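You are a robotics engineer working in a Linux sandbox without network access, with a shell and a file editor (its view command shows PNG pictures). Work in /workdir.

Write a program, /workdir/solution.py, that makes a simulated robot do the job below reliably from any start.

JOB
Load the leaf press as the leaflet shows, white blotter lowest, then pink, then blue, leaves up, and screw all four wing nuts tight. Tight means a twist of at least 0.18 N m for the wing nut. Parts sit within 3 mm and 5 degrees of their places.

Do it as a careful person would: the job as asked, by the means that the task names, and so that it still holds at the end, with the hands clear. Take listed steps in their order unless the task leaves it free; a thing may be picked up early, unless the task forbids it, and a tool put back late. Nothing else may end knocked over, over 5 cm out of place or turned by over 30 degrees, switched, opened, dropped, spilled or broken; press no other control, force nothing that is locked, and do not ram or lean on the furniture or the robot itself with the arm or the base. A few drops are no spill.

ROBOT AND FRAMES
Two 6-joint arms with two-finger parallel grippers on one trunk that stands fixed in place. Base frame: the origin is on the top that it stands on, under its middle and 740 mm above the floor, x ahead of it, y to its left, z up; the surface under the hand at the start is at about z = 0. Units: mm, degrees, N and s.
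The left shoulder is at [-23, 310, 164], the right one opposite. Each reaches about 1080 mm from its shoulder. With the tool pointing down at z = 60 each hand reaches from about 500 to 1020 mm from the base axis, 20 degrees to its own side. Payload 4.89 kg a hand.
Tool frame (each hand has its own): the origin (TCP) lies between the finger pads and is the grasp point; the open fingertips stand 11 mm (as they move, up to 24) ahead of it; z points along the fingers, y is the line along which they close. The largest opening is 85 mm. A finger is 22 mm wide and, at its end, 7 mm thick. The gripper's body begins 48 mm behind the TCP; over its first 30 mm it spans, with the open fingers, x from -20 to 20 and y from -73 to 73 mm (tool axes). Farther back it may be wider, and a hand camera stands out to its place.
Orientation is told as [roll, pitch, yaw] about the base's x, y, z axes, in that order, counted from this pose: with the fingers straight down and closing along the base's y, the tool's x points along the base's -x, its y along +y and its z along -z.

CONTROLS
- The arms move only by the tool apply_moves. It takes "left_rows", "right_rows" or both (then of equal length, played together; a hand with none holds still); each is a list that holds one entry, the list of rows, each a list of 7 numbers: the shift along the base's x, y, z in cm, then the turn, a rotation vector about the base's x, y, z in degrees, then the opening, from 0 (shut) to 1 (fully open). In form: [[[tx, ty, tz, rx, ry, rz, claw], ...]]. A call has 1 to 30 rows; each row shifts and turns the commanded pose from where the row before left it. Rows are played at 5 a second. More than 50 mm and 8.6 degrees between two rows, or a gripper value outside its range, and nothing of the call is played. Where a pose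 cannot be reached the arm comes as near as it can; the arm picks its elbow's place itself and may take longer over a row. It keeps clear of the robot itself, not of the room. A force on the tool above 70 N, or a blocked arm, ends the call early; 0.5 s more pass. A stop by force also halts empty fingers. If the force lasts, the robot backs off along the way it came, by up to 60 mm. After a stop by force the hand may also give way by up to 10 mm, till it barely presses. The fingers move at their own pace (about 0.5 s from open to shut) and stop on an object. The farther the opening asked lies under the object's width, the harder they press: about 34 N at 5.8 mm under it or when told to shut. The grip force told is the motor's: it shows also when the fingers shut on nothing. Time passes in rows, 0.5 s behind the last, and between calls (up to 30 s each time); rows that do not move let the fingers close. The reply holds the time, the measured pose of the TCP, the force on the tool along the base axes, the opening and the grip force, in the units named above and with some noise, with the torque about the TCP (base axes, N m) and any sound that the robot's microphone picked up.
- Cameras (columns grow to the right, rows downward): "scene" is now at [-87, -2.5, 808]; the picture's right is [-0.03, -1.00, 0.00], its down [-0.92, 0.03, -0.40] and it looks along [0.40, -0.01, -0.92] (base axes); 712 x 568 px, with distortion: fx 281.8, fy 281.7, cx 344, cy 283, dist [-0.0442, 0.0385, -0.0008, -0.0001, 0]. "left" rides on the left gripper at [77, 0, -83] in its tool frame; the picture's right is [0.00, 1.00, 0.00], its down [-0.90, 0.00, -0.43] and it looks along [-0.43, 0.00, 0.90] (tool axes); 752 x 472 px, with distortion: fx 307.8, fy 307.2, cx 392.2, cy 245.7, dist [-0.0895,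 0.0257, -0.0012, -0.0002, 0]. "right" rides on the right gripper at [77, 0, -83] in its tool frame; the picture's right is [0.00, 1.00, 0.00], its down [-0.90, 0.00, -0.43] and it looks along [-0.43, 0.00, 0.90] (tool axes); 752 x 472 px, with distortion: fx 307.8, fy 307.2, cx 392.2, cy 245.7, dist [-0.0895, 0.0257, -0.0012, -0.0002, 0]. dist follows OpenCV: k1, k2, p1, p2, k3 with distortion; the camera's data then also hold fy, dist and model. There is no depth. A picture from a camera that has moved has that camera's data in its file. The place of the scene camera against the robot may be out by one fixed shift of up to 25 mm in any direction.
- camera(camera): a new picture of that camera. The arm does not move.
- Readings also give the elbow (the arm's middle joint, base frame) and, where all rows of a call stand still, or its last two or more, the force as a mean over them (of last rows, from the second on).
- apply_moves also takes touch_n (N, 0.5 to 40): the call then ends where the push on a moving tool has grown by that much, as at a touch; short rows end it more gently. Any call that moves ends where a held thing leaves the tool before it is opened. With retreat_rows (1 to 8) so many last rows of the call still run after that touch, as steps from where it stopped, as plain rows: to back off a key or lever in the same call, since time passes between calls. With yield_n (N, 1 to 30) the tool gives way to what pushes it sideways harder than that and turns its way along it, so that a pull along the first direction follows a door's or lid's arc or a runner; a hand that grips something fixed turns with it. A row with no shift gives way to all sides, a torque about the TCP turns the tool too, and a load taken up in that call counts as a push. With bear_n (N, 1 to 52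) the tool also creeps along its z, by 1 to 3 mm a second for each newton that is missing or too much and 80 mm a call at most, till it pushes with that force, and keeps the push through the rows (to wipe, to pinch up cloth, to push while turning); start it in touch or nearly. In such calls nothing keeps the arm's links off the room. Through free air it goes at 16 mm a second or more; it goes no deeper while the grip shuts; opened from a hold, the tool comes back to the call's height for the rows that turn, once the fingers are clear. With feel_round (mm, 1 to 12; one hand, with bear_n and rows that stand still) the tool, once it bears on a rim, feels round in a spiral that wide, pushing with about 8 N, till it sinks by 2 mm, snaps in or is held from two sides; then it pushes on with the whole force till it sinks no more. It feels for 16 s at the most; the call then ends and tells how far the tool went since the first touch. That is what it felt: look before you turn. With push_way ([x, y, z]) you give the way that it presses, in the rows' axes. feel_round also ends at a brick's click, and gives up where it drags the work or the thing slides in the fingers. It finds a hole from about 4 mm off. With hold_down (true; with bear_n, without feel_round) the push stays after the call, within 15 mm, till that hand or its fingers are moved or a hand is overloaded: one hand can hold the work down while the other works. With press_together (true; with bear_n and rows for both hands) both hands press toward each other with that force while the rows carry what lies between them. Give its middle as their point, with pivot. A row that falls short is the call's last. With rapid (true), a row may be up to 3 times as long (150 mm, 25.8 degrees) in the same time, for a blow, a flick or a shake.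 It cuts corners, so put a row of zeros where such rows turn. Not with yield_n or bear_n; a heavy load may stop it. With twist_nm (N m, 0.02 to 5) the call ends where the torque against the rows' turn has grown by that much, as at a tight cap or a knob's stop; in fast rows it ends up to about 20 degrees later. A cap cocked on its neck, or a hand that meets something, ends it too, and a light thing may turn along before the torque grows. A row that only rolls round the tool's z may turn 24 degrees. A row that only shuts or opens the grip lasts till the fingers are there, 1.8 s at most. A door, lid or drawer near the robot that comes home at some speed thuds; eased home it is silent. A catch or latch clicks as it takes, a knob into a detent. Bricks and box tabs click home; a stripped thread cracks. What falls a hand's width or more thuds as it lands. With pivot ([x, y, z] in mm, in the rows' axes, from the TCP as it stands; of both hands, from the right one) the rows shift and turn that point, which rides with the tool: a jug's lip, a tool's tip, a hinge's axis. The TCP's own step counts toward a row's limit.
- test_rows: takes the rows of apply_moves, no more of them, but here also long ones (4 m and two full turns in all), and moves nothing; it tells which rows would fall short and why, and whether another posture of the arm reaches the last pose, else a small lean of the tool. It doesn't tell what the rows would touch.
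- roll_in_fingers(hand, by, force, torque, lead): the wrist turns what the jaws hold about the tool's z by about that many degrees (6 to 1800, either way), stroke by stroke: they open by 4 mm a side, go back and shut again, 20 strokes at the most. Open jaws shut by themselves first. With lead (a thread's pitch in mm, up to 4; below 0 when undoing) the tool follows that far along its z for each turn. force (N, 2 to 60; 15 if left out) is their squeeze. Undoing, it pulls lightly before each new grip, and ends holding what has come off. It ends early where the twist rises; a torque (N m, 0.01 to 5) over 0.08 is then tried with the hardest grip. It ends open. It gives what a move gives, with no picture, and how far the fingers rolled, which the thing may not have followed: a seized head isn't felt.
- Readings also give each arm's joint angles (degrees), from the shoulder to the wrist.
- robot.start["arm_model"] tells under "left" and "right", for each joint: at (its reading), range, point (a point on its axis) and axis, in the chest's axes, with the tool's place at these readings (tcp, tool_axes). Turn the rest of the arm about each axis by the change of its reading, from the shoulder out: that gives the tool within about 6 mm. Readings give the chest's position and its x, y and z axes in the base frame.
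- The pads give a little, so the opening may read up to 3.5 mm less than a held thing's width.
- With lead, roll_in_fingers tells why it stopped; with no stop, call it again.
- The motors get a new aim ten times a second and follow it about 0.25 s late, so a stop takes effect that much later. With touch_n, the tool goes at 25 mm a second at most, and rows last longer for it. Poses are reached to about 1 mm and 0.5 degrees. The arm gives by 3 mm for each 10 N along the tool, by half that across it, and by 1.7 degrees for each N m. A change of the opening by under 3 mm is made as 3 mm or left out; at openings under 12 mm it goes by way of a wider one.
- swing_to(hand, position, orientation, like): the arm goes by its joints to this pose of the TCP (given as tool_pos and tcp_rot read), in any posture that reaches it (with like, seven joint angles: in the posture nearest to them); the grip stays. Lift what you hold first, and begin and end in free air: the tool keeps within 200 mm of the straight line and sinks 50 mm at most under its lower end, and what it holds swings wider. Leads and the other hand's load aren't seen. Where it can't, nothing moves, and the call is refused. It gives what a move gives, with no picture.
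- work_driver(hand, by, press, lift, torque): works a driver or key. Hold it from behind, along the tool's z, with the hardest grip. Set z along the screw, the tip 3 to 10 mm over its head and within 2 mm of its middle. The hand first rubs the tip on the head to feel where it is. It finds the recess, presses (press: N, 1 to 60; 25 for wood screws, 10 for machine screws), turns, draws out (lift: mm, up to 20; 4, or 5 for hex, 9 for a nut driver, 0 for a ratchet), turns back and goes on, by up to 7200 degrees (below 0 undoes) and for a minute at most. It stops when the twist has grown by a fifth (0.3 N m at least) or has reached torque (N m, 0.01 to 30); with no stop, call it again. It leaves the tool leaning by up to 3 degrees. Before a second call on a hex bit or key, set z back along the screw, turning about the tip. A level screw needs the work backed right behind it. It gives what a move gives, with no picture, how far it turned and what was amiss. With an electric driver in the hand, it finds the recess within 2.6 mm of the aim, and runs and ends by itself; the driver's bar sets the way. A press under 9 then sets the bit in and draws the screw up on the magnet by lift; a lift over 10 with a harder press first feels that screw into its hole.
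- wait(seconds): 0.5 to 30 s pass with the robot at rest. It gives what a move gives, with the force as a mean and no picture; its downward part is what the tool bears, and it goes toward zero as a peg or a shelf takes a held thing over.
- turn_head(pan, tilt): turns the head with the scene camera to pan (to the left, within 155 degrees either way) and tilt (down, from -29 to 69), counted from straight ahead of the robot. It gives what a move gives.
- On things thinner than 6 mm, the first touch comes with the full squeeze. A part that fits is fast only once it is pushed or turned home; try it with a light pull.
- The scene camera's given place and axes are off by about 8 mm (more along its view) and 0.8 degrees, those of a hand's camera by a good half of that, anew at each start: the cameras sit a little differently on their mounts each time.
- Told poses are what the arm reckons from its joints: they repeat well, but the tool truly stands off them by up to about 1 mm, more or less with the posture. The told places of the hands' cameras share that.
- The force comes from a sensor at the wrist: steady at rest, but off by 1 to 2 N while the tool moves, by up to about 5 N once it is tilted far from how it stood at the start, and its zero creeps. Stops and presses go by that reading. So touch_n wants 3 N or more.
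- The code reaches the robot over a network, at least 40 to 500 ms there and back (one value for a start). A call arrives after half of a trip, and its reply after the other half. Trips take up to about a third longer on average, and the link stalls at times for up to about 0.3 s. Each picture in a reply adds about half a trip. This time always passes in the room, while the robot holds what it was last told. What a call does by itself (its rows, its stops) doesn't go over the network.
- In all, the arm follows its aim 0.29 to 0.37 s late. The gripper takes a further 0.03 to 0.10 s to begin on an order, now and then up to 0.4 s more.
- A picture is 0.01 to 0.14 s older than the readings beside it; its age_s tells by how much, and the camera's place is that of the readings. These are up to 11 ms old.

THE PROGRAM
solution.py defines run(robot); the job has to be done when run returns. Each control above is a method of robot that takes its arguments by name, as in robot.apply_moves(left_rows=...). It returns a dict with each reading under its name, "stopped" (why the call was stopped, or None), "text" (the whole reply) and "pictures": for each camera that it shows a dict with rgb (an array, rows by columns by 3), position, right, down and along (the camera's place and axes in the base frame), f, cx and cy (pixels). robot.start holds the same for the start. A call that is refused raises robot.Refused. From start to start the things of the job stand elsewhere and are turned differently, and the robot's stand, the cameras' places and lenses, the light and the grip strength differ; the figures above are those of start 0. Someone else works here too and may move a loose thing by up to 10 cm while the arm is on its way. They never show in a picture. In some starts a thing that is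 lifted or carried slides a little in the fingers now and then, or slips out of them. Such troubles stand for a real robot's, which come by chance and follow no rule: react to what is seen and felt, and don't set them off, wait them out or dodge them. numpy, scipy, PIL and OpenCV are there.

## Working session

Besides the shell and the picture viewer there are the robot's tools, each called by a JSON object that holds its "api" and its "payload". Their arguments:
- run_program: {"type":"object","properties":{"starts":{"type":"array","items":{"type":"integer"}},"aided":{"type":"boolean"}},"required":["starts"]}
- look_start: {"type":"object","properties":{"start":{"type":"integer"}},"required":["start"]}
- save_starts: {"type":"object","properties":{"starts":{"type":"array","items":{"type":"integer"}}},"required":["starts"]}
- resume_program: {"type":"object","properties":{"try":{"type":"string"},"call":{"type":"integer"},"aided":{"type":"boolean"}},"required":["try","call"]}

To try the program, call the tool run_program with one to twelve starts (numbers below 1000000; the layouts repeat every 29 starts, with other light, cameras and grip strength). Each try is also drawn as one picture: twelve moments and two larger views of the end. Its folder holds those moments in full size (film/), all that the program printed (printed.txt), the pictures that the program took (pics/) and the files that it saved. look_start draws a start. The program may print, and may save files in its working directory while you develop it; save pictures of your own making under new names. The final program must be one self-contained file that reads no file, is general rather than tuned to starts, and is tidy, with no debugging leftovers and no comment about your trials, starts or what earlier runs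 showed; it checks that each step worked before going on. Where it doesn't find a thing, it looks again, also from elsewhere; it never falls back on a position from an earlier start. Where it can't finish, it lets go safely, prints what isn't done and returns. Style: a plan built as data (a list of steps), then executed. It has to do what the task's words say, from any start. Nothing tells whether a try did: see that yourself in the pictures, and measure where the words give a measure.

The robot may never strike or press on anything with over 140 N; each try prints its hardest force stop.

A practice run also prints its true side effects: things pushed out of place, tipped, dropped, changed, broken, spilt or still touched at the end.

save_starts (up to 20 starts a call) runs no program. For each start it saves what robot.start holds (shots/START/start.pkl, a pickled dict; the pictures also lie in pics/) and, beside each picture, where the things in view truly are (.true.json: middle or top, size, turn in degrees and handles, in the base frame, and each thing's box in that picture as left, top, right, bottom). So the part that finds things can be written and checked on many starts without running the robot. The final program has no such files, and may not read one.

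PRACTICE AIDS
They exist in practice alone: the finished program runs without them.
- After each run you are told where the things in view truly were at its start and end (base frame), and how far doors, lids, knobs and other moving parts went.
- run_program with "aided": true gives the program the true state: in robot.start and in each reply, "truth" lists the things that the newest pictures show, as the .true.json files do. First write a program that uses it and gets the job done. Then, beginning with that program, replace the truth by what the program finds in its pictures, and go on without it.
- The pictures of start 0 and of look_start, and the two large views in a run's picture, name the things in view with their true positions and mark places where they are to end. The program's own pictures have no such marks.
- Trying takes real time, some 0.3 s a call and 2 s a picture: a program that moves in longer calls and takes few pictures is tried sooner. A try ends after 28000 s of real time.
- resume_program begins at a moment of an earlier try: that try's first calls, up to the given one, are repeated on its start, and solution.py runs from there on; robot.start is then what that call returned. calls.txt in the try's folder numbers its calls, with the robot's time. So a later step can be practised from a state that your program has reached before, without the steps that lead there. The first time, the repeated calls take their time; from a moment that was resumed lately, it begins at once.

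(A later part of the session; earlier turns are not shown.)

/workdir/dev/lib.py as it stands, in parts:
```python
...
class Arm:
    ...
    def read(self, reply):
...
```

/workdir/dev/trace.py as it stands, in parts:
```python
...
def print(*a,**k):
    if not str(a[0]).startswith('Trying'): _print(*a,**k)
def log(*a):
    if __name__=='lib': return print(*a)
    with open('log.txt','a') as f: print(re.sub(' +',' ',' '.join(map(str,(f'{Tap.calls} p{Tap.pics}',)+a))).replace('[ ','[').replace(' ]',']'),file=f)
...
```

```bash
cd /workdir; sed -n 1,40p src/60_looking.py; sed -n 120,430p src/40_vision.py
```

```text
# ----------------------------------------------------------------------------------- looking

CAMERA_PLACE = np.array([77.0, 0.0, -83.0])
SIGHT_LINE = unit(np.array([-0.33, 0.0, 0.94]))     # passes the picture's middle on the side away from the fingers
SWEEPS = (([(130, 110), (350, 40), (340, 320), (330, 620), (170, 640)], 320),
          ([(80, 250), (230, 130), (420, 170), (260, 300), (420, 440), (230, 480), (380, 720), (100, 620)], 250),
          ([(120, 60), (300, 60), (180, 260), (440, 320), (260, 520), (400, 600), (160, 740)], 280))
FALSE_LEVELS = (-10.0, 10.0)    # where the table may seem to be to a camera whose true place is not yet known
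LENGTHWISE = (8, -8, 16, -16, 24, -24, 32, -32)     # a long part's sides fit wherever it lies along them
SURE = 0.7              # the trust in a fit from which on it is taken for the part


def viewpoints(rig, arm, target, distance, sway, leans=(20, 5, 35, -12)):
    """Tool poses, the handiest first, from which a hand's camera has a free view of a point that is so far aside."""
    other = rig.other(arm).capsules(rig.other(arm).joints)
    screens = [np.concatenate([a, b]) for a, b in zip(other, map(np.array, zip(*MAST)))]
    found = []
    for (rank, lean), yaw in itertools.product(enumerate(leans), range(0, 360, 20)):
        pose = pointing(yaw, lean)
        pose[:3, 3] = target - pose[:3, :3] @ (CAMERA_PLACE + distance * SIGHT_LINE + sway * Y)
        pose = rig.lifted(pose, FULL_OPENING)
        joints = arm.solve(pose)
        if joints is None or arm.clearance(joints, FULL_OPENING, other)[0][0] < 25:
            continue
        ray = np.linspace(target, apply(pose, CAMERA_PLACE), 12)
        if (segment_distance(ray, *screens[:2]) - screens[2]).min() > -5:
            found.append((60 * rank + np.abs(joints - arm.joints) @ (1, 1, 1, 1, 1, 0.5), pose))
    return [pose for _, pose in sorted(found, key=lambda entry: entry[0])]


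def face_up(kind, pose):
    """A large part's pose, turned over about its length if it points down; the two look alike."""
    return pose @ kind.middle @ turn(X * 180) @ inverse(kind.middle) if kind.large and pose[2, 2] < 0 else pose


class Scout:
    """Finds and measures things with the hands' cameras."""

    def __init__(self, rig, bench):
    step, half, band = np.linalg.norm(kind.size) / cells, int(0.7 * cells), cells // 18
    body = np.zeros((2 * half + 1,) * 2, np.uint8)
    middle = (pose @ kind.middle)[:2, 3]
    for piece in kind.pieces:
        points = apply(pose, piece[piece[:, 2] == kind.size[2]] if len(kind.edges) else piece)
        cast = eye + (points - eye) * ((z - eye[2]) / (points[:, 2:] - eye[2]))
        hull = cv2.convexHull(np.int32(((cast[:, :2] - middle) / step + half) * 16 + 0.5))
        cv2.fillConvexPoly(body, hull, 1, shift=4)
    kernel = np.ones((2 * band + 1,) * 2, np.uint8)
    around = cv2.dilate(body, kernel) - body
    if min(kind.size[:2]) > 40:
        body -= cv2.erode(body, kernel)         # leaves cover a blotter's middle
    return np.float32(body / body.sum()), np.float32(around / around.sum())


def match(picture, kind, attitude, place, yaws, cells, slack):
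    """The best (score, yaw, place) of a part near a place, on a grid of so many cells to its length."""
    step = np.linalg.norm(kind.size) / cells
    like, seen = picture.plan_view(kind.colour, plane_grid(place[:2], (int(0.7 * cells) + slack + 0.5) * step,
                                                           step, place[2]))
    trials = []
    for yaw in yaws:
        masks = stencil(kind, flat(place[0], place[1], 0, yaw) @ attitude, picture.pose[:3, 3], place[2], cells)
        body, around = (cv2.matchTemplate(like, mask, cv2.TM_CCORR) for mask in masks)
        if not seen.all():
            body /= np.maximum(cv2.matchTemplate(seen, masks[0], cv2.TM_CCORR), 0.7)
            around /= np.maximum(cv2.matchTemplate(seen, masks[1], cv2.TM_CCORR), 0.3)
        _, score, _, at = cv2.minMaxLoc(body - 0.7 * around)
        trials.append((score, yaw, place + np.array([at[0] - slack, at[1] - slack, 0]) * step))
    return max(trials, key=lambda trial: trial[0])


def peaks_of(scores, grid, spacing, least, most):
    """The highest peaks (score, point) of scores on a grid, before the leaflet."""
    peaks = np.argwhere((scores == ndimage.maximum_filter(scores, int(spacing) | 1)) & (scores > least)
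                        & (grid[..., 0] < LEAFLET_FOOT - 10))
    return sorted(((scores[tuple(at)], grid[tuple(at)]) for at in peaks), key=lambda peak: -peak[0])[:most]


def edge_directions(colours):
    """The direction across the edges in an image, as complex numbers of twice its angle; faint edges count less."""
    light = cv2.GaussianBlur(np.log(colours.mean(-1) + 20), (0, 0), 0.7)
    slope = cv2.Sobel(light, cv2.CV_32F, 1, 0) + 1j * cv2.Sobel(light, cv2.CV_32F, 0, 1)
    return slope ** 2 / (np.abs(slope) ** 2 + 0.15 ** 2)


def spot_washers(picture, middle, reach, support):
    """Washers have the table's colour, so they are found by their two round edges."""
    step = 0.9
    grid = plane_grid(middle[:2], reach, step, support + WASHER.size[2])
    direction = edge_directions(picture.colours(picture.project(grid))) * picture.shows(grid)
    offsets = plane_grid((0, 0), 12, step, 0) @ (1, 1j, 0)
    rings = [np.exp(-(np.abs(offsets) - radius) ** 2 / 0.8) for radius in (9.0, 3.25)]
    radial = np.exp(2j * np.angle(offsets)) * (0.7 * rings[0] / rings[0].sum() + 0.3 * rings[1] / rings[1].sum())
    scores = sum(cv2.filter2D(np.float32(part(direction)), -1, np.float32(part(radial))) for part in (np.real, np.imag))
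    return [(score, shift(x, y, support)) for score, (x, y, _) in peaks_of(scores, grid, 20, 0.3, 10)]


def spot(picture, kind, middle, reach, rest, support):
    """Rough poses (score, pose) of parts of one kind in a picture, within reach of a place."""
    if kind is WASHER:
        return spot_washers(picture, middle, reach, support)
    attitude, period = kind.rests[rest]
    attitude = shift(z=support) @ attitude
    kind = kind.look(attitude)
    z = apply(attitude, kind.edges[:1, :3] if len(kind.edges) else kind.points())[:, 2].mean()
    width = min(max(kind.size[1], 10), 60)
    step = max(width / 10, 1.5)
    grid = plane_grid(middle[:2], reach, step, z)
    blurred = cv2.GaussianBlur(picture.plan_view(kind.colour, grid)[0], (0, 0), 0.35 * width / step)
    blurred -= 0.7 * cv2.GaussianBlur(blurred, (0, 0), 0.9 * width / step)
    found = []
    for _, place in peaks_of(blurred, grid, 1.2 * width / step, 0.09, 10 if period else 30):
        score, yaw, place = match(picture, kind, attitude, place, range(0, period or 1, 12), 36, 15)
        if score > 0.2:
            yaws = yaw + np.arange(-6, 7, 2) if period else [0]
            score, yaw, place = match(picture, kind, attitude, place, yaws, 72, 5)
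        if score > 0.25:
            found.append((score, flat(place[0], place[1], 0, yaw) @ attitude))
    return apart(kind, found)


def breed(judge, middle, reach, steps, chance):
    """A random search for the best (score, pose), by ever smaller steps from places and angles within a reach.

    judge: gives the scores of many poses, from their axes and places and from how coarse the search still is.
    """
    states = chance.uniform(-1, 1, (3000, 6)) * reach + (*middle, 0, 0, 0)
    for spread in np.geomspace(0.25, 0.01, 14):
        scores = judge(Rotation.from_euler("xyz", states[:, 3:], degrees=True).as_matrix(), states[:, :3], spread)
        best = states[np.argsort(-scores)[:30]]
        states = np.vstack([best, chance.normal(best.repeat(15, 0), spread * np.array(steps))])
    x, y, z, roll, tip, yaw = best[0]
    return scores.max(), flat(x, y, z, yaw) @ turn(Y * tip) @ turn(X * roll)


def spot_askew(pictures, kind, middle, known):
    """Rough poses of a large part that may lean on anything, by its colour in several pictures.

    known: the corners of other things of that colour.
    """
    samples = np.array(rim(*kind.size[:2], kind.size[2] / 2, 12))
    points = np.concatenate([samples[:, :3] + out * samples[:, 3:6] for out in (-4, 4 + kind.size[2] / 2)])
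    weights = np.repeat((1, -0.7), len(samples)) / len(samples) / len(pictures)
    likes = [np.float32(kind.colour.likeness(picture.tint(picture.rgb))) for picture in pictures]
    for (picture, like), outline in itertools.product(zip(pictures, likes), known):
        if picture.shows(outline).any():
            cv2.fillConvexPoly(like, cv2.convexHull(np.int32(picture.project(outline))), 0.1)

    def judge(axes, origins, spread):
        places = points @ axes.transpose(0, 2, 1) + origins[:, None]
        scores = 0.02 * np.minimum(places[:, :len(samples), 2].min(1), 0)
        for picture, like in zip(pictures, likes):
            blurred = cv2.GaussianBlur(like, (0, 0), 0.5 + 20 * spread)
            scores += cv2.remap(blurred, np.float32(picture.project(places)), None, cv2.INTER_LINEAR) @ weights
        return scores
    chance = np.random.default_rng(0)
    found = (breed(judge, (*middle[:2], 35), (110, 110, 35, 90, 35, 90), (60, 60, 60, 90, 50, 50), chance)
             for _ in range(4))
    return (pose for score, pose in found if score > 0.25)


def spot_tilted_washers(pictures, seeds):
    """Rough poses of washers that may lean on anything near some places, by their round edges in several pictures."""
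    rings = np.stack([circle(radius, 0, 16) for radius in (9.0, 3.25)])
    fields = [edge_directions(picture.rgb) for picture in pictures]
    fields = [np.float32(np.dstack([direction.real, direction.imag])) for direction in fields]

    def judge(axes, origins, spread):
        places = rings.reshape(-1, 3) @ axes.transpose(0, 2, 1) + origins[:, None]
        scores = []
        for picture, directions in zip(pictures, fields):
            pixels = picture.project(places)
            found = cv2.remap(cv2.GaussianBlur(directions, (0, 0), 0.3 + 4 * spread), np.float32(pixels), None,
                              cv2.INTER_LINEAR).reshape(-1, 2, 16, 2) @ (1, -1j)
            outlines = pixels.reshape(-1, 2, 16, 2) @ (1, 1j)
            across = -np.exp(2j * np.angle(np.roll(outlines, 1, 2) - np.roll(outlines, -1, 2)))
            breadth = np.abs((unit(picture.pose[:3, 3] - origins) * axes[:, :, 2]).sum(1))
            scores.append((found * across).real.mean(2) @ (0.7, 0.3) * np.minimum(0.4 + 1.5 * breadth, 1))
        return (np.mean(scores, 0) + np.min(scores, 0)) / 2 + 0.05 * np.minimum(places[..., 2].min(1), 0)
    chance = np.random.default_rng(0)
    found = [breed(judge, seed + 5 * Z, (9, 9, 9, 0, 90, 90), (6, 6, 8, 0, 60, 80), chance) for seed in seeds]
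    return [(score, pose @ inverse(WASHER.middle)) for score, pose in found if score > 0.2]


def apart(kind, found):
    """The best of scored poses (score, pose, ...) that do not stand for one and the same part."""
    kept = []
    for entry in sorted(found, key=lambda entry: -entry[0]):
        if not any(overlap(kind, entry[1], kind, other[1]) for other in kept):
            kept.append(entry)
    return kept


def overlap(kind, pose, other_kind, other_pose):
    """Whether, seen from above, a part's middle lies so near another part that both cannot be there."""
    middle, other = pose @ kind.middle, other_pose @ other_kind.middle
    point = np.append(middle[:2, 3], other[2, 3])
    return box_distance(point, [(other, other_kind.size)]) < min(max(min(kind.size[:2]) / 2 - 1, 6), 12)


# -- fitting a part to the edges in pictures

def expected_edges(picture, kind, pose):
    """Part-frame points on edges that the picture should show, their normals in it, and their flags."""
    if len(kind.edges):
        return drawn_edges(picture, kind.edges, pose, kind.wall)
    outline = outline_edges(picture, kind, pose)
    if len(kind.marks) and unit(picture.pose[:3, 3] - pose[:3, 3]) @ pose[:3, 2] > 0.65:
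        return [np.concatenate(pair) for pair in zip(outline, drawn_edges(picture, kind.marks, pose))]
    return outline


def drawn_edges(picture, samples, pose, wall=0.0):
    points, outward = samples[:, :3], samples[:, 3:6]
    facing = (outward * (apply(inverse(pose), picture.pose[:3, 3]) - points)).sum(1) > 0
    points = points - np.outer(facing, wall * Z)
    pixels, beside, outside = (picture.project(apply(pose, points + 0.1 * step))
                               for step in (0, np.cross(Z, outward), outward))
    normals = unit(beside - pixels)[:, ::-1] * (1, -1)
    return points, normals * np.sign(((outside - pixels) * normals).sum(1))[:, None], samples[:, 6]


def outline_edges(picture, kind, pose):
    hulls, samples = [], []
    for owner, piece in enumerate(kind.pieces):
        pixels = picture.project(apply(pose, piece))
        order = cv2.convexHull(np.float32(pixels), returnPoints=False)[:, 0]
        a, b = pixels[order], pixels[np.roll(order, -1)]
        normals = unit(b - a)[:, ::-1] * (1, -1)
        hulls.append((a, normals))
        ends = np.concatenate([[0], np.cumsum(np.linalg.norm(b - a, axis=1))])
        places = np.linspace(0, ends[-1], max(16, int(ends[-1] / 2.2)), endpoint=False)
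        side = np.searchsorted(ends, places, "right") - 1
        share = ((places - ends[side]) / np.diff(ends)[side])[:, None]
        points = piece[order[side]] * (1 - share) + piece[np.roll(order, -1)[side]] * share
        samples.append(np.column_stack([points, normals[side], np.full(len(side), owner)]))
    samples = np.concatenate(samples)
    pixels = picture.project(apply(pose, samples[:, :3]))
    free = samples[:, 2] > (kind.sunk + 4 if kind.open_below else -1)
    for owner, (a, normals) in enumerate(hulls):
        free &= (samples[:, 5] == owner) | (((pixels[:, None] - a) * normals).sum(-1).max(1) > 0.7)
    return samples[free, :3], samples[free, 3:5], np.full(free.sum(), 2)


@dataclass
class Sighting:
    """Where points of a part were found in a picture, each across its edge."""
    picture: Picture
    points: np.ndarray
    pixels: np.ndarray
    normals: np.ndarray
    coloured: np.ndarray
    weights: np.ndarray     # faint edges count less
    sought: int
    total: int

    def misses(self, pose, camera=None):
        return ((self.picture.project(apply(pose, self.points), camera) - self.pixels) * self.normals).sum(1)


def sight(picture, kind, pose, reach):
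    """Search across each expected edge, up to so many pixels away, for the real one."""
    points, normals, flags = expected_edges(picture, kind, pose)
    total = len(points)
    usable = picture.shows(apply(pose, points)) & ((flags > 0) | (reach < 3))
    points, normals, flags = points[usable], normals[usable], flags[usable]
    pixels = picture.project(apply(pose, points))
    if len(points) == 0:
        return Sighting(picture, points, pixels, normals, flags, flags, 0, total)
    offsets = np.arange(-reach - 2.5, reach + 2.6, 0.5)
    line = pixels[:, None] + offsets[:, None] * normals[:, None]
    sideways = (normals[:, ::-1] * (1, -1))[:, None]
    profile = sum(picture.colours(line + k * sideways) for k in (-0.8, 0, 0.8)) / 3
    light = (profile @ (0.3, 0.59, 0.11))[..., None]
    slope = np.linalg.norm(ndimage.gaussian_filter1d(light + 0.6 * (profile - light), 1.3, axis=1, order=1), axis=-1)
    like = kind.colour.likeness(picture.tint(profile))
    before, here, after = slope[:, 3:-5], slope[:, 4:-4], slope[:, 5:-3]
    inner, outer, offsets = like[:, :-8], like[:, 8:], offsets[4:-4]
    if kind is NUT:
        inner = np.maximum(inner, profile[:, :-8, :2].min(-1) > GLARE)
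    contrast = here / (light[:, 4:-4, 0] + 25)
    score = (np.sqrt(np.minimum(contrast, 0.25)) * np.exp(-0.5 * (offsets / (0.8 * reach)) ** 2)
             * np.where(flags[:, None] > 0, 0.25 + inner, 1)
             * (1 - np.where(flags[:, None] > 1, 0.8, 0.3 * flags[:, None]) * outer))
    score *= (here >= before) & (here > after) & (contrast > 0.012)
    at = np.arange(len(points)), score.argmax(1)
    between_steps = 0.25 * (before - after)[at] / np.minimum((before - 2 * here + after)[at], -1e-6)
    found = score[at] > 0
    pixels = pixels + (offsets[at[1]] + between_steps)[:, None] * normals
    columns = points, pixels, normals, np.where(flags > 0, inner[at], 1), here[at] / np.hypot(here[at], FAINT_EDGE)
    return Sighting(picture, *(column[found] for column in columns), len(points), total)


def robust_solve(misses, step, spread, scale, rounds=3):
    """Gauss-Newton on a step that makes the misses small; spread is its prior, scale a tolerable miss."""
    for _ in range(rounds):
        now = misses(step)
        slopes = np.stack([misses(step + 0.01 * axis) - now for axis in np.eye(len(step))], 1) / 0.01
        weights = 1 / (1 + (now / scale) ** 2) ** 2 / max(scale, 2 * EDGE_NOISE) ** 2
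        prior = np.diag(1 / np.square(spread))
        step = step - np.linalg.solve((slopes.T * weights) @ slopes + prior, (slopes.T * weights) @ now + prior @ step)
    return step


@dataclass
class Fit:
    pose: np.ndarray
    quality: float          # the share of the sought edges that lie where they should
    shown: float            # the share of the part's edges that could be sought
    colour: float           # how far the part has its kind's colour along them
    sightings: list
    step: np.ndarray        # from the pose with which it began

    def trust(self, shown=0.7):
        return self.quality * min(1, self.shown / shown) * min(1, self.colour / 0.55)


def fit(pictures, kind, pose, spread, axes=None, reaches=(6, 4, 2.5, 2), guess=(0, 0, 0, 0, 0, 0)):
    """Refine a part's pose.

    spread: how far it may be off, along and about axes at the part's middle.  guess: where the search begins.
    """
    frame = (np.eye(4) if axes is None else axes).copy()
    frame[:3, 3] = (pose @ kind.middle)[:3, 3]
    local = inverse(frame) @ pose
    step = np.array(guess, float)
    pose = frame @ nudge(step) @ local
    for reach in reaches:
        sightings = [sight(picture, kind, pose, reach) for picture in pictures]

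        def misses(trial):
            moved = frame @ nudge(trial) @ local
            return np.concatenate([s.misses(moved) * s.weights for s in sightings])
        step = robust_solve(misses, step, spread, max(reach / 3, 0.7))
        pose = frame @ nudge(step) @ local
    close = [np.abs(s.misses(pose)) < 0.9 for s in sightings]
    return Fit(pose, min(c.sum() / max(s.sought, 1) for c, s in zip(close, sightings)),
               max(s.sought / max(s.total, 1) for s in sightings),
               min(s.coloured[c].mean() if c.any() else 0 for c, s in zip(close, sightings)), sightings, step)


def detect(picture, kind, middle, reach, levels=()):
    """Fits (trust, pose, fit) of the parts of one kind that a picture shows near a place."""
    found = []
    for rest, support in kind.lodgings(levels):
        for score, pose in spot(picture, kind, middle, reach, rest, support):
            wobble = kind.wobble
            result = fit([picture], kind.look(pose), pose, (4, 4, 5, wobble, wobble, 6))
            found.append((result.trust() * min(1, score / 0.35), result.pose, result))
    return sorted((entry for entry in found if entry[0] > 0.3), key=lambda entry: -entry[0])
```

```bash
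cd /workdir; cat dev/n1.py; cat dev/res.sh dev/build.sh; cat /tmp/v.py; cat dev/off.py; grep -n "" runs/073_start47/log.txt | grep -v "refit\| press \|0.7 None" | sed -n '/step 14/,$p' | head -120
```

```text
ATTEMPTS=12
def run(robot):
    w=Worker(Tap(robot),WANTED); Tap.rig=w.rig
    try:
        for i,step in list(enumerate(PLAN[:3]))+[(18+j,replace(s,skill=Worker.place)) for j,s in enumerate(PLAN[18:22])]:
            log('STEP',i,step)
            if not w.persist(step): print('GAVE UP',i,step); break
            w.rig.play(w.rig.arms[0],[]); save(w,f's{i+1}')
        else: print('ALL DONE')
        w.persist(Worker.recover); w.persist(Worker.withdraw); save(w,'end')
    except Exception: crashed(w)
#!/bin/bash
# res.sh RUN STEP0 [STEP1] [file]
cd /workdir; echo "import glob; FROM='$1'; STEP0=$2; STEP1=${3:-99}" > /tmp/from.py; dev/build.sh dev/trace.py dev/r1.py /tmp/from.py ${4:-dev/r2.py}
grep "saved s$2\$" runs/$1*/log.txt; ls -d runs/$1*
#!/bin/bash
cd /workdir; cat src/*.py "$@" > solution.py; cat src/*.py > dev/lib.py; python3 -m py_compile solution.py
from off import *
w=state('073_start47','s14')
w.bench.loose=[p for p in w.bench.loose if np.linalg.norm(p.middle()-(190,522,15))>10]
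T=[]
for ns,pl in (((104,103),(190,521,10)),((105,104),(190,521,10)),((106,105),(190,521,10)),((111,110),(190,521,10)),((116,115),(188,524,10)),((117,116),(188,524,10)),((118,117),(188,524,10)),((122,121),(189,532,10)),((125,124),(189,532,10)),((301,300),(189,532,10)),((310,309),(121,534,10)),((311,310),(121,534,10)),((312,310),(121,534,10)),((313,312),(121,534,10)),((314,313),(121,534,10))):
    P=[pic('073_start47',w,n) for n in ns]; pl=np.array(pl,float)
    t=time.time()
    S=[e for p in P for e in spot_washers(p,pl,170,6)]
    near=[(round(float(s),2),np.round(np.linalg.norm(q[:2,3]-pl[:2]))) for s,q in S]
    t1=time.time()
    F=spot_tilted_washers(P,[pl]); t2=time.time()
    print(ns,near,'%.2f %.2f'%(t1-t,t2-t1))
    for s,q in F:
        r=w.scout.refit(Part(WASHER,q),P); print('    ',round(s,2),desc(WASHER,q),'->',desc(WASHER,r.pose),'t %.2f'%r.trust(),'hover %.1f'%w.bench.hover(Part(WASHER,r.pose)))
        T+=[tile(p,WASHER.look(r.pose),r,220,text=str(n)) for p,n in zip(P,ns)]
sheet_of(T,8)
"""offline helpers: load a run's state and pictures"""
import sys,glob; sys.path.insert(0,'/workdir/dev')
from viz import *
import lib
exec(open('/workdir/dev/trace.py').read(),lib.__dict__); lib.Tap.calls=0
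class FR: start=None
def state(run,name):
    return lib.restore(FR(),glob.glob(f'/workdir/runs/{run}*/{name}.pkl')[0])
def pic(run,w,n):
    """n-th picture taken by the program (1-based), with the tool pose saved by the tap"""
    d=glob.glob(f'/workdir/runs/{run}*')[0]
    f=sorted((x for x in glob.glob(d+'/pics/*.png') if not x.split('/')[-1].startswith('000')),key=lambda x:int(x.split('/')[-1].split('_')[0]))[n-1]
    j=json.load(open(f[:-3]+'json')); j['rgb']=cv2.imread(f)[...,::-1]
    arm=copy.copy(w.rig.arms[f.endswith('right.png')])
    T=np.eye(4); T[:3]=np.stack([j[k] for k in('right','down','along','position')],1)
    C=np.eye(4); s,c=np.sin(np.radians(25.6)),np.cos(np.radians(25.6)); C[:3]=np.array([[0,1,0],[-c,0,-s],[-s,0,c],[77,0,-83]]).T
    arm.pose=T@inverse(C)
    try:
        L=pickle.load(open(d+'/pics.pkl','rb'))[n-1]; arm.pose,arm.opening=L[:2]; j.update(L[2])
    except Exception: pass
    p=Picture(j,arm); p.file=f; return p
def moves(run):
    out=[]
    with open(glob.glob(f'/workdir/runs/{run}*/moves.pkl')[0],'rb') as h:
        while True:
            try: out.append(pickle.load(h))
            except EOFError: return out
def replay(m,w):
    n,k,poses,out=m; i=int('right_rows' in k); arm=w.rig.arms[i]; P=poses[i]; L=[]
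    for r in k[arm.name+'_rows'][0]:
        Q=turn(np.array(r[3:6]))@P; Q[:3,3]=P[:3,3]+10*np.array(r[:3]); P=Q; L.append(P)
    return arm,L
```

```bash
cd /workdir; grep -v "refit\| press \|0.7 None" runs/073_start47/log.txt | sed -n '/STEP 14/,$p' | cut -c1-190 | head -150; cat dev/r1.py dev/r2.py; cat dev/trace.py
```

```text
463 p100 STEP 14 place: washer at (50.0, 33.0), 56 mm up
463 p100 move [189.6 522.3 15.1] yaw -0.0 tilt 0.4 left -18 False 0 0
467 p101 seen 1 [190.5 521.6 15.1] yaw 0.1 tilt 0.8 q 1.00 s 1.00 c 0.95
470 p102 seen 2 [190.6 521.6 15.] yaw -0.0 tilt 0.6 q 0.81 s 1.00 c 0.95
472 p102 gripped 16.3 16.2 [-0.2 0.3 4.2] [0.3 0.2 1.5] False
473 p102 stopped: stopped in row 3 (left hand): the held thing left the tool; the commanded pose is now the measured one 13.3 0.1
473 p102 TROUBLE the washer slipped out of the left hand
489 p106 candidate washer 0.72 [188.3 524.4 14.] yaw 0.0 tilt 0.8
492 p107 move [188.3 524.4 14.] yaw 0.0 tilt 0.8 left -25 False 0 0
497 p108 seen 1 [188.3 523. 15.2] yaw 0.0 tilt 1.6 q 0.55 s 1.00 c 0.89
500 p109 seen 2 [188.5 523.5 15.4] yaw -0.0 tilt 3.2 q 0.31 s 1.00 c 0.91
500 p109 TROUBLE the washer is not where it was
507 p111 candidate washer 0.72 [188.4 523.9 15.3] yaw 0.0 tilt 1.6
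510 p112 move [188.4 523.9 15.3] yaw 0.0 tilt 1.6 left 25 False 0 0
515 p113 seen 1 [188.7 524.1 15.4] yaw -0.1 tilt 2.5 q 1.00 s 1.00 c 0.93
518 p114 seen 2 [188.8 524.2 15.6] yaw -0.2 tilt 3.7 q 0.83 s 1.00 c 0.93
520 p114 weak 12.9 0.2
521 p114 weak 11.6 3.4
522 p114 weak 9.2 5.8
523 p114 weak 6.1 5.3
523 p114 gripped 6.1 5.3 [2.2 -0.4 8.6] [1.2 0.5 1.8] False
524 p114 TROUBLE the fingers did not close on the washer
540 p118 candidate washer 0.71 [189. 532.2 17.6] yaw 0.0 tilt 0.2
543 p119 move [189. 532.2 17.6] yaw 0.0 tilt 0.2 left -18 False 0 0
548 p120 seen 1 [190. 532.7 15.1] yaw 0.0 tilt 0.5 q 0.36 s 1.00 c 0.88
548 p120 TROUBLE the washer is not where it was
654 p152 move [194.9 571.9 15.1] yaw -0.0 tilt 0.4 left 18 False 0 0
659 p153 seen 1 [195. 572.5 15.1] yaw 0.0 tilt 0.3 q 1.00 s 1.00 c 1.00
662 p154 seen 2 [194.8 572.5 14.8] yaw 0.0 tilt 0.7 q 1.00 s 1.00 c 1.00
664 p154 gripped 18.0 16.5 [0. 0.3 0.2] [-0.2 0. -0.] False
668 p155 held [-0.3 0.5 -0. -1.1 0. 0.] 0.87 [-0.2 0.6 0.7 0.6 0. 0.] 0.86
671 p156 held [-0.2 0.2 0. 2.5 -0. -0.] 0.91 [0.3 0.2 -0.1 -2.5 -0. -0.] 0.89
672 p156 lined [-0.1 -0.1 -0.3] [0.5 1. -0.2]
675 p157 held [-0.3 0.5 -0. 3.2 0. 0.] 0.95 [0.6 0.5 0. -3.6 -0. -0.] 0.95
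676 p157 sunk -0.0 drop 4.4
680 p158 placed [50.1 32.6 57.6] yaw 120.0 tilt 0.2 q 0.91 s 1.00 c 1.00
681 p158 1257s saved s15
681 p158 STEP 15 place: washer at (-50.0, -33.0), 56 mm up
681 p158 move [200.3 621.9 15.] yaw -0.0 tilt 0.1 left -10 False 0 0
687 p159 seen 1 [200. 622.1 15.1] yaw 0.0 tilt 0.8 q 1.00 s 1.00 c 1.00
690 p160 seen 2 [200. 621.9 14.6] yaw -0.0 tilt 1.2 q 0.98 s 1.00 c 0.97
692 p160 gripped 17.7 18.5 [0.2 0.9 0.3] [0.1 0.5 0.5] False
696 p161 held [1. -0.1 -0. 1.2 0. 0.] 0.95 [-0.8 -0. -0.1 -0.9 0. -0.] 0.93
699 p162 held [-0.2 -0.6 -0. 0.3 0. 0.] 0.95 [-0.3 -0.6 0.7 -0.4 0. -0.] 0.95
700 p162 lined [-0.4 0. 0.1] [-0.5 -1.2 0.2]
703 p163 held [0.4 -0.3 -0. 0.2 0. -0.] 0.91 [-0.3 -0.3 0.1 -0.2 0. -0.] 0.91
704 p163 sunk -0.2 drop 4.1
708 p164 placed [-50.9 -32.1 57.1] yaw 90.0 tilt 0.3 q 0.93 s 1.00 c 0.99
709 p164 1306s saved s16
709 p164 STEP 16 place: washer at (50.0, -33.0), 56 mm up
709 p164 move [205.5 671.5 15.] yaw -0.0 tilt 0.2 left 0 False 0 0
714 p165 seen 1 [205.3 671.7 15.1] yaw 0.0 tilt 0.7 q 1.00 s 1.00 c 1.00
717 p166 seen 2 [205.2 671.5 14.7] yaw -0.0 tilt 1.4 q 1.00 s 1.00 c 0.94
722 p166 gripped 16.3 16.4 [-0.6 0.6 -0.1] [0.8 0.4 0.3] False
726 p167 held [1.2 -0. -0. -3.8 0. -0.] 0.99 [-0.9 -0. -0.5 3.7 0. 0.] 0.99
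729 p168 held [0.1 -0.1 0. -0.4 -0. 0.] 0.83 [0.1 -0.1 -0.3 0.6 -0. -0.] 0.83
731 p168 lined [-0.1 -0.2 -0.4] [0.8 -0.6 0.]
734 p169 held [0. -0. 0. -0.5 -0. -0.] 0.83 [0.2 -0. -0.3 0.6 -0. -0.] 0.81
735 p169 sunk -0.7 drop 5.0
739 p170 placed [49.9 -32.5 57.3] yaw 90.0 tilt 0.3 q 0.97 s 1.00 c 0.99
740 p170 1353s saved s17
740 p170 STEP 17 place: washer at (-50.0, 33.0), 56 mm up
812 p193 TROUBLE no washer was found that a hand can take
876 p213 TROUBLE no washer was found that a hand can take
960 p239 TROUBLE no washer was found that a hand can take
1038 p263 TROUBLE no washer was found that a hand can take
1107 p283 TROUBLE no washer was found that a hand can take
1165 p301 candidate washer 0.71 [188.3 532.3 13.9] yaw 0.0 tilt 1.2
1168 p302 move [188.3 532.3 13.9] yaw 0.0 tilt 1.2 left 32 False 0 0
1173 p303 seen 1 [188.4 531.4 13.8] yaw 0.1 tilt 1.0 q 0.93 s 1.00 c 0.97
1176 p304 seen 2 [188.8 530.5 10.9] yaw 0.1 tilt 1.1 q 0.57 s 1.00 c 0.76
1181 p304 weak 13.6 0.2
1182 p304 weak 11.6 1.9
1183 p304 weak 8.5 4.7
1184 p304 gripped 1.7 21.1 [3.1 3.1 11.9] [1.4 2.3 1.5] True
1190 p305 held [0. 0. 0. 0. 0. 0.] 0.00 [0. 0. 0. 0. 0. 0.] 0.00
1190 p305 TROUBLE the washer cannot be put there as it sits in the hand
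1194 p306 held [0. 0. 0. 0. 0. 0.] 0.00 [0. 0. 0. 0. 0. 0.] 0.00
1198 p306 touch [0. 0. 5.6] [0.5 1.6 1.]
1199 p306 touch [0. 0. 5.6] [0.5 1. 1.5]
1205 p307 move [121. 534. 1.] yaw -0.0 tilt 0.0 left -32 True 0 0
1211 p308 seen 1 [122.2 534. 1.] yaw -0.0 tilt 0.1 q 0.43 s 1.00 c 1.00
1211 p308 TROUBLE the washer is not where it was
1303 p335 TROUBLE no washer was found that a hand can take
1369 p355 TROUBLE no washer was found that a hand can take
1452 p381 TROUBLE no washer was found that a hand can take
1520 p402 TROUBLE no washer was found that a hand can take
1586 p422 TROUBLE no washer was found that a hand can take
1668 p448 TROUBLE no washer was found that a hand can take
1746 p472 TROUBLE no washer was found that a hand can take
1813 p492 TROUBLE no washer was found that a hand can take
1896 p518 TROUBLE no washer was found that a hand can take
1973 p541 TROUBLE no washer was found that a hand can take
2038 p561 TROUBLE no washer was found that a hand can take
2123 p587 TROUBLE no washer was found that a hand can take
2201 p611 TROUBLE no washer was found that a hand can take
2259 p628 TROUBLE no washer was found that a hand can take
2343 p654 TROUBLE no washer was found that a hand can take
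2419 p677 TROUBLE no washer was found that a hand can take
2484 p697 TROUBLE no washer was found that a hand can take
2486 p697 4973s saved end
2486 p697 real {'test_rows': 306, 'apply_moves': 819, 'camera': 499} 2913
WANTED=Counter(step.kind for step in PLAN if step.kind and step.skill is not Worker.tighten)
def steps(w,first=0,last=99):
    try:
        for i,step in list(enumerate(PLAN))[first:last]:
            log('STEP',i,step)
            if not w.persist(step): print('GAVE UP',i,step); break
            w.rig.play(w.rig.arms[0],[]); save(w,f's{i+1}')
        else: print('ALL DONE')
        w.persist(Worker.recover); w.persist(Worker.withdraw); save(w,'end')
    except Exception: crashed(w)
    log('real',{k:round(v) for k,v in Tap.real.items()},round(time.time()-Tap.t0))
def run(robot):
    w=Worker(Tap(robot),WANTED); Tap.rig=w.rig; steps(w)
def run(robot):
    w=restore(Tap(robot),glob.glob('/workdir/runs/%s*/s%d.pkl'%(FROM,STEP0))[0]); steps(w,STEP0,STEP1)

# ---- development only
import re, pickle, time, os, sys, traceback
from scipy.optimize import least_squares
np.set_printoptions(suppress=True, precision=1, linewidth=200)
def desc(kind,P): return f'{(P@kind.middle)[:3,3].round(1)} yaw {yaw_of(P):.1f} tilt {tilt_of(P):.1f}'
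class Tap:
    calls=0; clock=0; pics=0; shots=[]; real=Counter(); t0=time.time()
    def __init__(s,r): s.r=r; s.start=r.start; s.Refused=r.Refused
    def __getattr__(s,n):
        f=getattr(s.r,n)
        def g(**k):
            t=time.time(); out=f(**k); Tap.real[n]+=time.time()-t; Tap.calls+=1; Tap.last=out; Tap.clock=out.get('clock',Tap.clock)
            if n=='apply_moves':
                with open('moves.pkl','ab') as h: pickle.dump((Tap.calls,k,[a.pose for a in Tap.rig.arms],{x:out[x] for x in out if x not in('pictures','text','truth')}),h)
            if n=='camera':
                Tap.pics+=1; a=[a for a in Tap.rig.arms if a.name==k['camera']][0]
                Tap.shots.append((a.pose,a.opening,{k:v for k,v in out['pictures'][a.name].items() if k!='rgb'})); pickle.dump(Tap.shots,open('pics.pkl','wb'))
            return out
        return g
_print=print
def print(*a,**k):
    if not str(a[0]).startswith('Trying'): _print(*a,**k)
def log(*a):
    if __name__=='lib': return print(*a)
    with open('log.txt','a') as f: print(re.sub(' +',' ',' '.join(map(str,(f'{Tap.calls} p{Tap.pics}',)+a))).replace('[ ','[').replace(' ]',']'),file=f)
def crashed(w):
    t=traceback.extract_tb(sys.exc_info()[2]); m=repr(sys.exc_info()[1])[:200]+' @ '+' '.join(f'{f.name}:{f.lineno}' for f in t[2:]); log('CRASH',m); print(m); save(w,'end')
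def save(w,name):
    r=w.rig.robot; w.rig.robot=None
    names={id(v):k for k,v in globals().items() if isinstance(v,Kind)}
    st=dict(arms=[{k:(v if k!='held' or v is None else (names[id(v.kind)],v.pose,v.width,v.origin)) for k,v in a.__dict__.items()} for a in w.rig.arms],
        bench={k:v for k,v in w.bench.__dict__.items() if k in('stands','sums','boards','limits')},
        parts={k:[(names[id(p.kind)],p.pose,0,None,p.strayed) for p in v] for k,v in dict(loose=w.bench.loose,built=w.bench.built,press=[w.bench.press] if w.bench.press else []).items()},calls=Tap.calls,pics=Tap.pics)
    st['bench']['sums']=np.float32(st['bench']['sums'])
    pickle.dump(st,open(name+'.pkl','wb')); w.rig.robot=r
    log(f'{Tap.clock:.0f}s saved',name)
def restore(robot,path):
    st=pickle.load(open(path,'rb')); G=globals(); start=robot.start
    robot.start=pickle.load(open('/workdir/shots/0/start.pkl','rb')); w=Worker(robot,Counter(step.kind for step in PLAN if step.kind and step.skill is not Worker.tighten)); robot.start=start
    for a,d in zip(w.rig.arms,st['arms']):
        a.__dict__.update(d)
        if a.held: a.held=Part(G[a.held[0]],*a.held[1:])
    w.bench.__dict__.update(st['bench']); P={k:[Part(G[n],*p) for n,*p in v] for k,v in st['parts'].items()}
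    w.bench.loose,w.bench.built,w.bench.press=P['loose'],P['built'],(P['press']+[None])[0]
    Tap.calls=st['calls']; Tap.rig=w.rig
    if start and 'left_tool_pos' in start: w.rig.note(dict(start,stopped=None))
    return w
def why_short(rig,arm,goal):
    o=rig.other(arm); q=arm.solve(goal)
    t=rig.robot.test_rows(**{arm.name+'_rows':[rows_of(arm.pose,[goal],arm.asked)]})['text']
    log('SHORT',arm.name,goal[:3,3],*between(arm.pose,goal),'q',arm.joints,'other',o.joints,'own',None if q is None else arm.clearance(np.array([q,arm.joints]),arm.opening,o.capsules(o.joints))[0],' '.join(t.split())[:330])
    with open('/workdir/dev/shorts.txt','a') as f: _print(repr((arm.name,arm.joints.tolist(),o.joints.tolist(),None if q is None else q.tolist(),arm.opening,' '.join(t.split())[:330])),file=f)
```

```bash
cd /workdir; python3 - <<'E'
import glob,re
# washer grips: opening, outcome
for f in sorted(glob.glob('runs/0[5-7]*/log.txt')):
    L=open(f).read().split('\n'); inw=False
    for i,l in enumerate(L):
        if 'STEP' in l: inw='washer' in l
        if inw and ' gripped ' in l:
            w=l.split(); o=float(w[3])
            weak=[x.split(' ',2)[2] for x in L[max(0,i-4):i] if ' weak ' in x]
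            if weak or o<16: print(f.split('/')[1],l[:90],weak,'|',L[i+1][:60])
E
```

```text
055_start9 616 p131 gripped 12.0 5.8 [-2. -3.8 7.2] [-0.2 -0.7 0.5] True [] | 617 p131 TROUBLE the fingers did not close on the washer
055_start9 630 p133 gripped 13.2 0.4 [-0.3 -2.6 7.1] [0.6 -1.6 0.5] True [] | 631 p133 TROUBLE the fingers did not close on the washer
055_start9 696 p145 gripped 12.7 0.1 [-0.1 1. 1.8] [0. 0.3 0.6] True [] | 697 p145 TROUBLE the fingers did not close on the washer
055_start9 718 p150 gripped 12.7 0.1 [0. 0.6 3.] [0.7 0.6 0.5] True [] | 719 p150 TROUBLE the fingers did not close on the washer
055_start9 740 p155 gripped 13.2 0.1 [1. -0.6 4.3] [0.2 0. -0.1] True [] | 741 p155 TROUBLE the fingers did not close on the washer
055_start9 763 p160 gripped 9.9 0.2 [-0.6 0.7 6.1] [0.9 0.5 0.4] True [] | 764 p160 TROUBLE the fingers did not close on the washer
055_start9 1306 p297 gripped 12.7 0.2 [0.1 1. 6.8] [0.4 0.6 0.] True [] | 1307 p297 TROUBLE the fingers did not close on the washer
055_start9 1328 p302 gripped 12.7 0.4 [0.1 -1.4 7.8] [0.3 -0.6 0.4] True [] | 1329 p302 TROUBLE the fingers did not close on the washer
055_start9 1349 p306 gripped 13.2 0.6 [-0.8 1.5 8.3] [-0.3 -0.3 -0.1] True [] | 1350 p306 TROUBLE the fingers did not close on the washer
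056_start11 747 p154 gripped 12.5 0.0 [-0.1 0. 2.] [0.5 1. 0.7] True [] | 748 p154 TROUBLE the fingers did not close on the washer
056_start11 765 p158 gripped 12.5 0.1 [-1.1 -0.2 8.2] [0.6 0.6 0.4] True [] | 766 p158 TROUBLE the fingers did not close on the washer
056_start11 783 p162 gripped 13.1 0.1 [-0.2 -1.7 0.] [0.2 -1. 0.8] True [] | 784 p162 TROUBLE the fingers did not close on the washer
059_start41 883 p183 gripped 8.8 0.0 [-0.4 -1.8 4.8] [0.2 0.7 0.7] True ['weak 13.2 1.8'] | 884 p183 TROUBLE the fingers did not close on the washer
059_start41 904 p188 gripped 13.2 0.0 [0.5 -1.8 1.5] [0.7 0.1 0.6] True [] | 905 p188 TROUBLE the fingers did not close on the washer
059_start41 926 p193 gripped 13.2 0.0 [1.9 -0.4 4.5] [0.9 -0.1 0.2] True [] | 927 p193 TROUBLE the fingers did not close on the washer
059_start41 947 p198 gripped 12.8 0.0 [1.4 -1.5 3.] [0.6 -0. -0.9] True [] | 948 p198 TROUBLE the fingers did not close on the washer
059_start41 970 p203 gripped 9.6 1.5 [0.7 -1.9 6.7] [0.9 -0.1 0.6] True ['weak 9.6 1.6'] | 971 p203 TROUBLE the fingers did not close on the washer
062_start49 496 p112 gripped 0.0 11.5 [0.3 -0.7 4.7] [-0. -0.7 0.4] True ['weak 9.0 0.7', 'weak 9.0 0.1', 'weak 6.6 0.1', 'weak 0.0 11.5'] | 497 p112 TROUBLE the fingers did not close on the washer
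062_start49 521 p117 gripped 0.0 17.2 [0.3 -2.6 6.6] [0.2 -0.1 -0.1] True ['weak 12.9 0.1', 'weak 9.8 0.0', 'weak 5.1 0.9'] | 522 p117 TROUBLE the fingers did not close on the washer
064_start36 453 p100 gripped 2.8 0.0 [-2.3 -1.4 1.1] [0.7 0.4 1.5] True ['weak 13.2 0.1', 'weak 8.4 0.0', 'weak 8.4 0.1', 'weak 2.8 0.0'] | 454 p100 TROUBLE the fingers did not close on the washer
064_start36 479 p105 gripped 0.0 23.2 [0.5 -1.7 11.5] [1.5 0.9 0.5] True ['weak 14.4 2.3', 'weak 12.8 2.2', 'weak 5.2 1.5'] | 480 p105 TROUBLE the fingers did not close on the washer
064_start36 504 p110 gripped 0.0 23.2 [-4.1 -0.4 8.6] [0.8 -0.9 0.2] True ['weak 12.8 0.1', 'weak 10.0 0.1', 'weak 0.0 0.2'] | 505 p110 TROUBLE the fingers did not close on the washer
064_start36 528 p115 gripped 0.0 23.1 [-1.7 -1.2 2.7] [1. 0.2 0.8] True ['weak 13.2 0.1', 'weak 10.4 0.4', 'weak 4.4 0.9'] | 529 p115 TROUBLE the fingers did not close on the washer
064_start36 553 p120 gripped 0.0 23.0 [-2.5 -1.1 7.6] [0.5 -0.1 0.4] True ['weak 10.0 0.1', 'weak 10.0 0.1', 'weak 2.0 0.8'] | 554 p120 TROUBLE the fingers did not close on the washer
072_start53 465 p100 gripped 0.0 22.4 [0.8 -0.4 0.5] [1.5 0.9 0.6] True ['weak 12.7 0.0', 'weak 9.7 0.0', 'weak 5.5 0.1'] | 466 p100 TROUBLE the fingers did not close on the washer
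073_start47 523 p114 gripped 6.1 5.3 [2.2 -0.4 8.6] [1.2 0.5 1.8] False ['weak 12.9 0.2', 'weak 11.6 3.4', 'weak 9.2 5.8', 'weak 6.1 5.3'] | 524 p114 TROUBLE the fingers did not close on the washer
073_start47 1184 p304 gripped 1.7 21.1 [3.1 3.1 11.9] [1.4 2.3 1.5] True ['weak 13.6 0.2', 'weak 11.6 1.9', 'weak 8.5 4.7'] | 1190 p305 press [326.5 259. 6.7] yaw 133.5 tilt 0.1 q 1.00 s
```

```bash
cd /workdir; cat dev/sub.py; cat dev/drop.py; cat dev/n2.py
```

```text
def sub(f,a,b):
    f='/workdir/src/'+f if '/' not in f else f
    s=open(f).read(); assert s.count(a)==1,(f,a[:80],s.count(a)); open(f,'w').write(s.replace(a,b))
def cut(f,a,b,new):
    """replace from the start of a up to (not including) b"""
    f='/workdir/src/'+f if '/' not in f else f
    s=open(f).read(); assert s.count(a)==1,(f,a,s.count(a)); i=s.index(a); j=s.index(b,i+1) if b else len(s); open(f,'w').write(s[:i]+new+s[j:])

import random
ATTEMPTS=14
class Drop: at=None; kind=None
_play=Rig.play
def play(self,arm,poses,opening=None,rest=0,**options):
    poses=list(poses)
    if arm.held and Drop.at is not None and not options and opening is None or (arm.held and Drop.at is not None and not options and len(poses)>2):
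        if Drop.at<len(poses):
            k=Drop.at; Drop.at=None
            seq=(poses+poses[-1:]*2)[:k+2][-0:]
            rows=rows_of(arm.pose,seq,arm.asked)
            for r in rows[k:]: r[6]=min(1,(arm.held.width+12)/85)
            for f in range(0,len(rows),30): self.note(self.robot.apply_moves(**{arm.name+'_rows':[rows[f:f+30]]}))
            log('DROPPED',arm.held.kind.name,'row',k,'at',arm.held.moved(arm.pose).middle().round()); Drop.kind=arm.held.kind; Drop.seen=set()
            return _play(self,arm,[],rest=1)
        Drop.at-=len(poses)
    return _play(self,arm,poses,opening,rest,**options)
Rig.play=play
NAMES={'white blotter':'ivy','pink blotter':'fern','blue blotter':'willow','drying card':'card','pressing plate':'plate','clamp batten':'batten','washer':'washer','end stop':'stop','wing nut':'nut'}
_snap=Scout.snap
def snap(self,arm):
    out=self.rig.robot.camera(camera=arm.name)
    T=out.get('truth') or []
    T=T['things'] if isinstance(T,dict) else T
    with open('truth.pkl','ab') as h: pickle.dump((Tap.pics,T),h)
    if Drop.kind and not arm.held:
        for t in T:
            if NAMES[Drop.kind.name] in t['name']:
                key=tuple(np.round(np.array(t['centre'])/3))
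                if key not in Drop.known: log('   TRUTH',t['name'],t['centre'],t['yaw'],t['tilt'],t['foot_top_z'])
    for t in T: Drop.known.add(tuple(np.round(np.array(t['centre'])/3)))
    return Picture(out['pictures'][arm.name],arm)
Drop.known=set()
Scout.snap=snap
def run(robot):
    w=Worker(Tap(robot),WANTED); Tap.rig=w.rig; rnd=random.Random(time.time()); fails=[]
    try:
        for i,step in list(enumerate(PLAN))[:LAST]:
            log('STEP',i,step); Drop.kind=None
            if time.time()-Tap.t0>2100: break
            if step.kind:
                step=replace(step,skill=Worker.place); Drop.at=rnd.randrange(5,34)
            if not w.persist(step):
                log('GAVE UP',i,step); fails.append(i); save(w,f'f{i}')
                if not step.kind or len(fails)>1: break
                w.persist(Worker.recover); w.bench.built.append(Part(step.kind,step.seats()[0]))
            w.rig.play(w.rig.arms[0],[]); save(w,f's{i+1}')
        print('FAILED',fails)
    except Exception: crashed(w)
    log('real',{k:round(v) for k,v in Tap.real.items()},round(time.time()-Tap.t0))
LAST=20
ATTEMPTS=10
def run(robot):
    """only the nut that is nearest to a foot"""
    w=Worker(Tap(robot),WANTED); Tap.rig=w.rig
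    try:
        for i,step in list(enumerate(PLAN[:3]))+[(18,replace(PLAN[18],skill=Worker.place))]:
            log('STEP',i,step)
            if not w.persist(step): print('GAVE UP',i,step); break
            w.rig.play(w.rig.arms[0],[])
            if i==2:
                b=w.bench; room=lambda p:(np.linalg.norm(w.rig.feet-p.middle(),axis=1)-(95,125,125)).min()
                if min(map(room,b.of_kind(NUT)))>25: w.scout.search_round(NUT,np.array([40,-330,10.]))
                nuts=sorted(b.of_kind(NUT),key=room); log('nuts',[(p.middle().round(),round(room(p))) for p in nuts])
                for p in nuts[1:]: b.stands.append(p.box(1)); b.loose.remove(p)
                for p in b.of_kind(BATTEN): b.stands.append(p.box(1)); b.loose.remove(p)
            save(w,f's{i+1}')
        else: print('ALL DONE')
        w.persist(Worker.recover); w.persist(Worker.withdraw); save(w,'end')
    except Exception: crashed(w)
```

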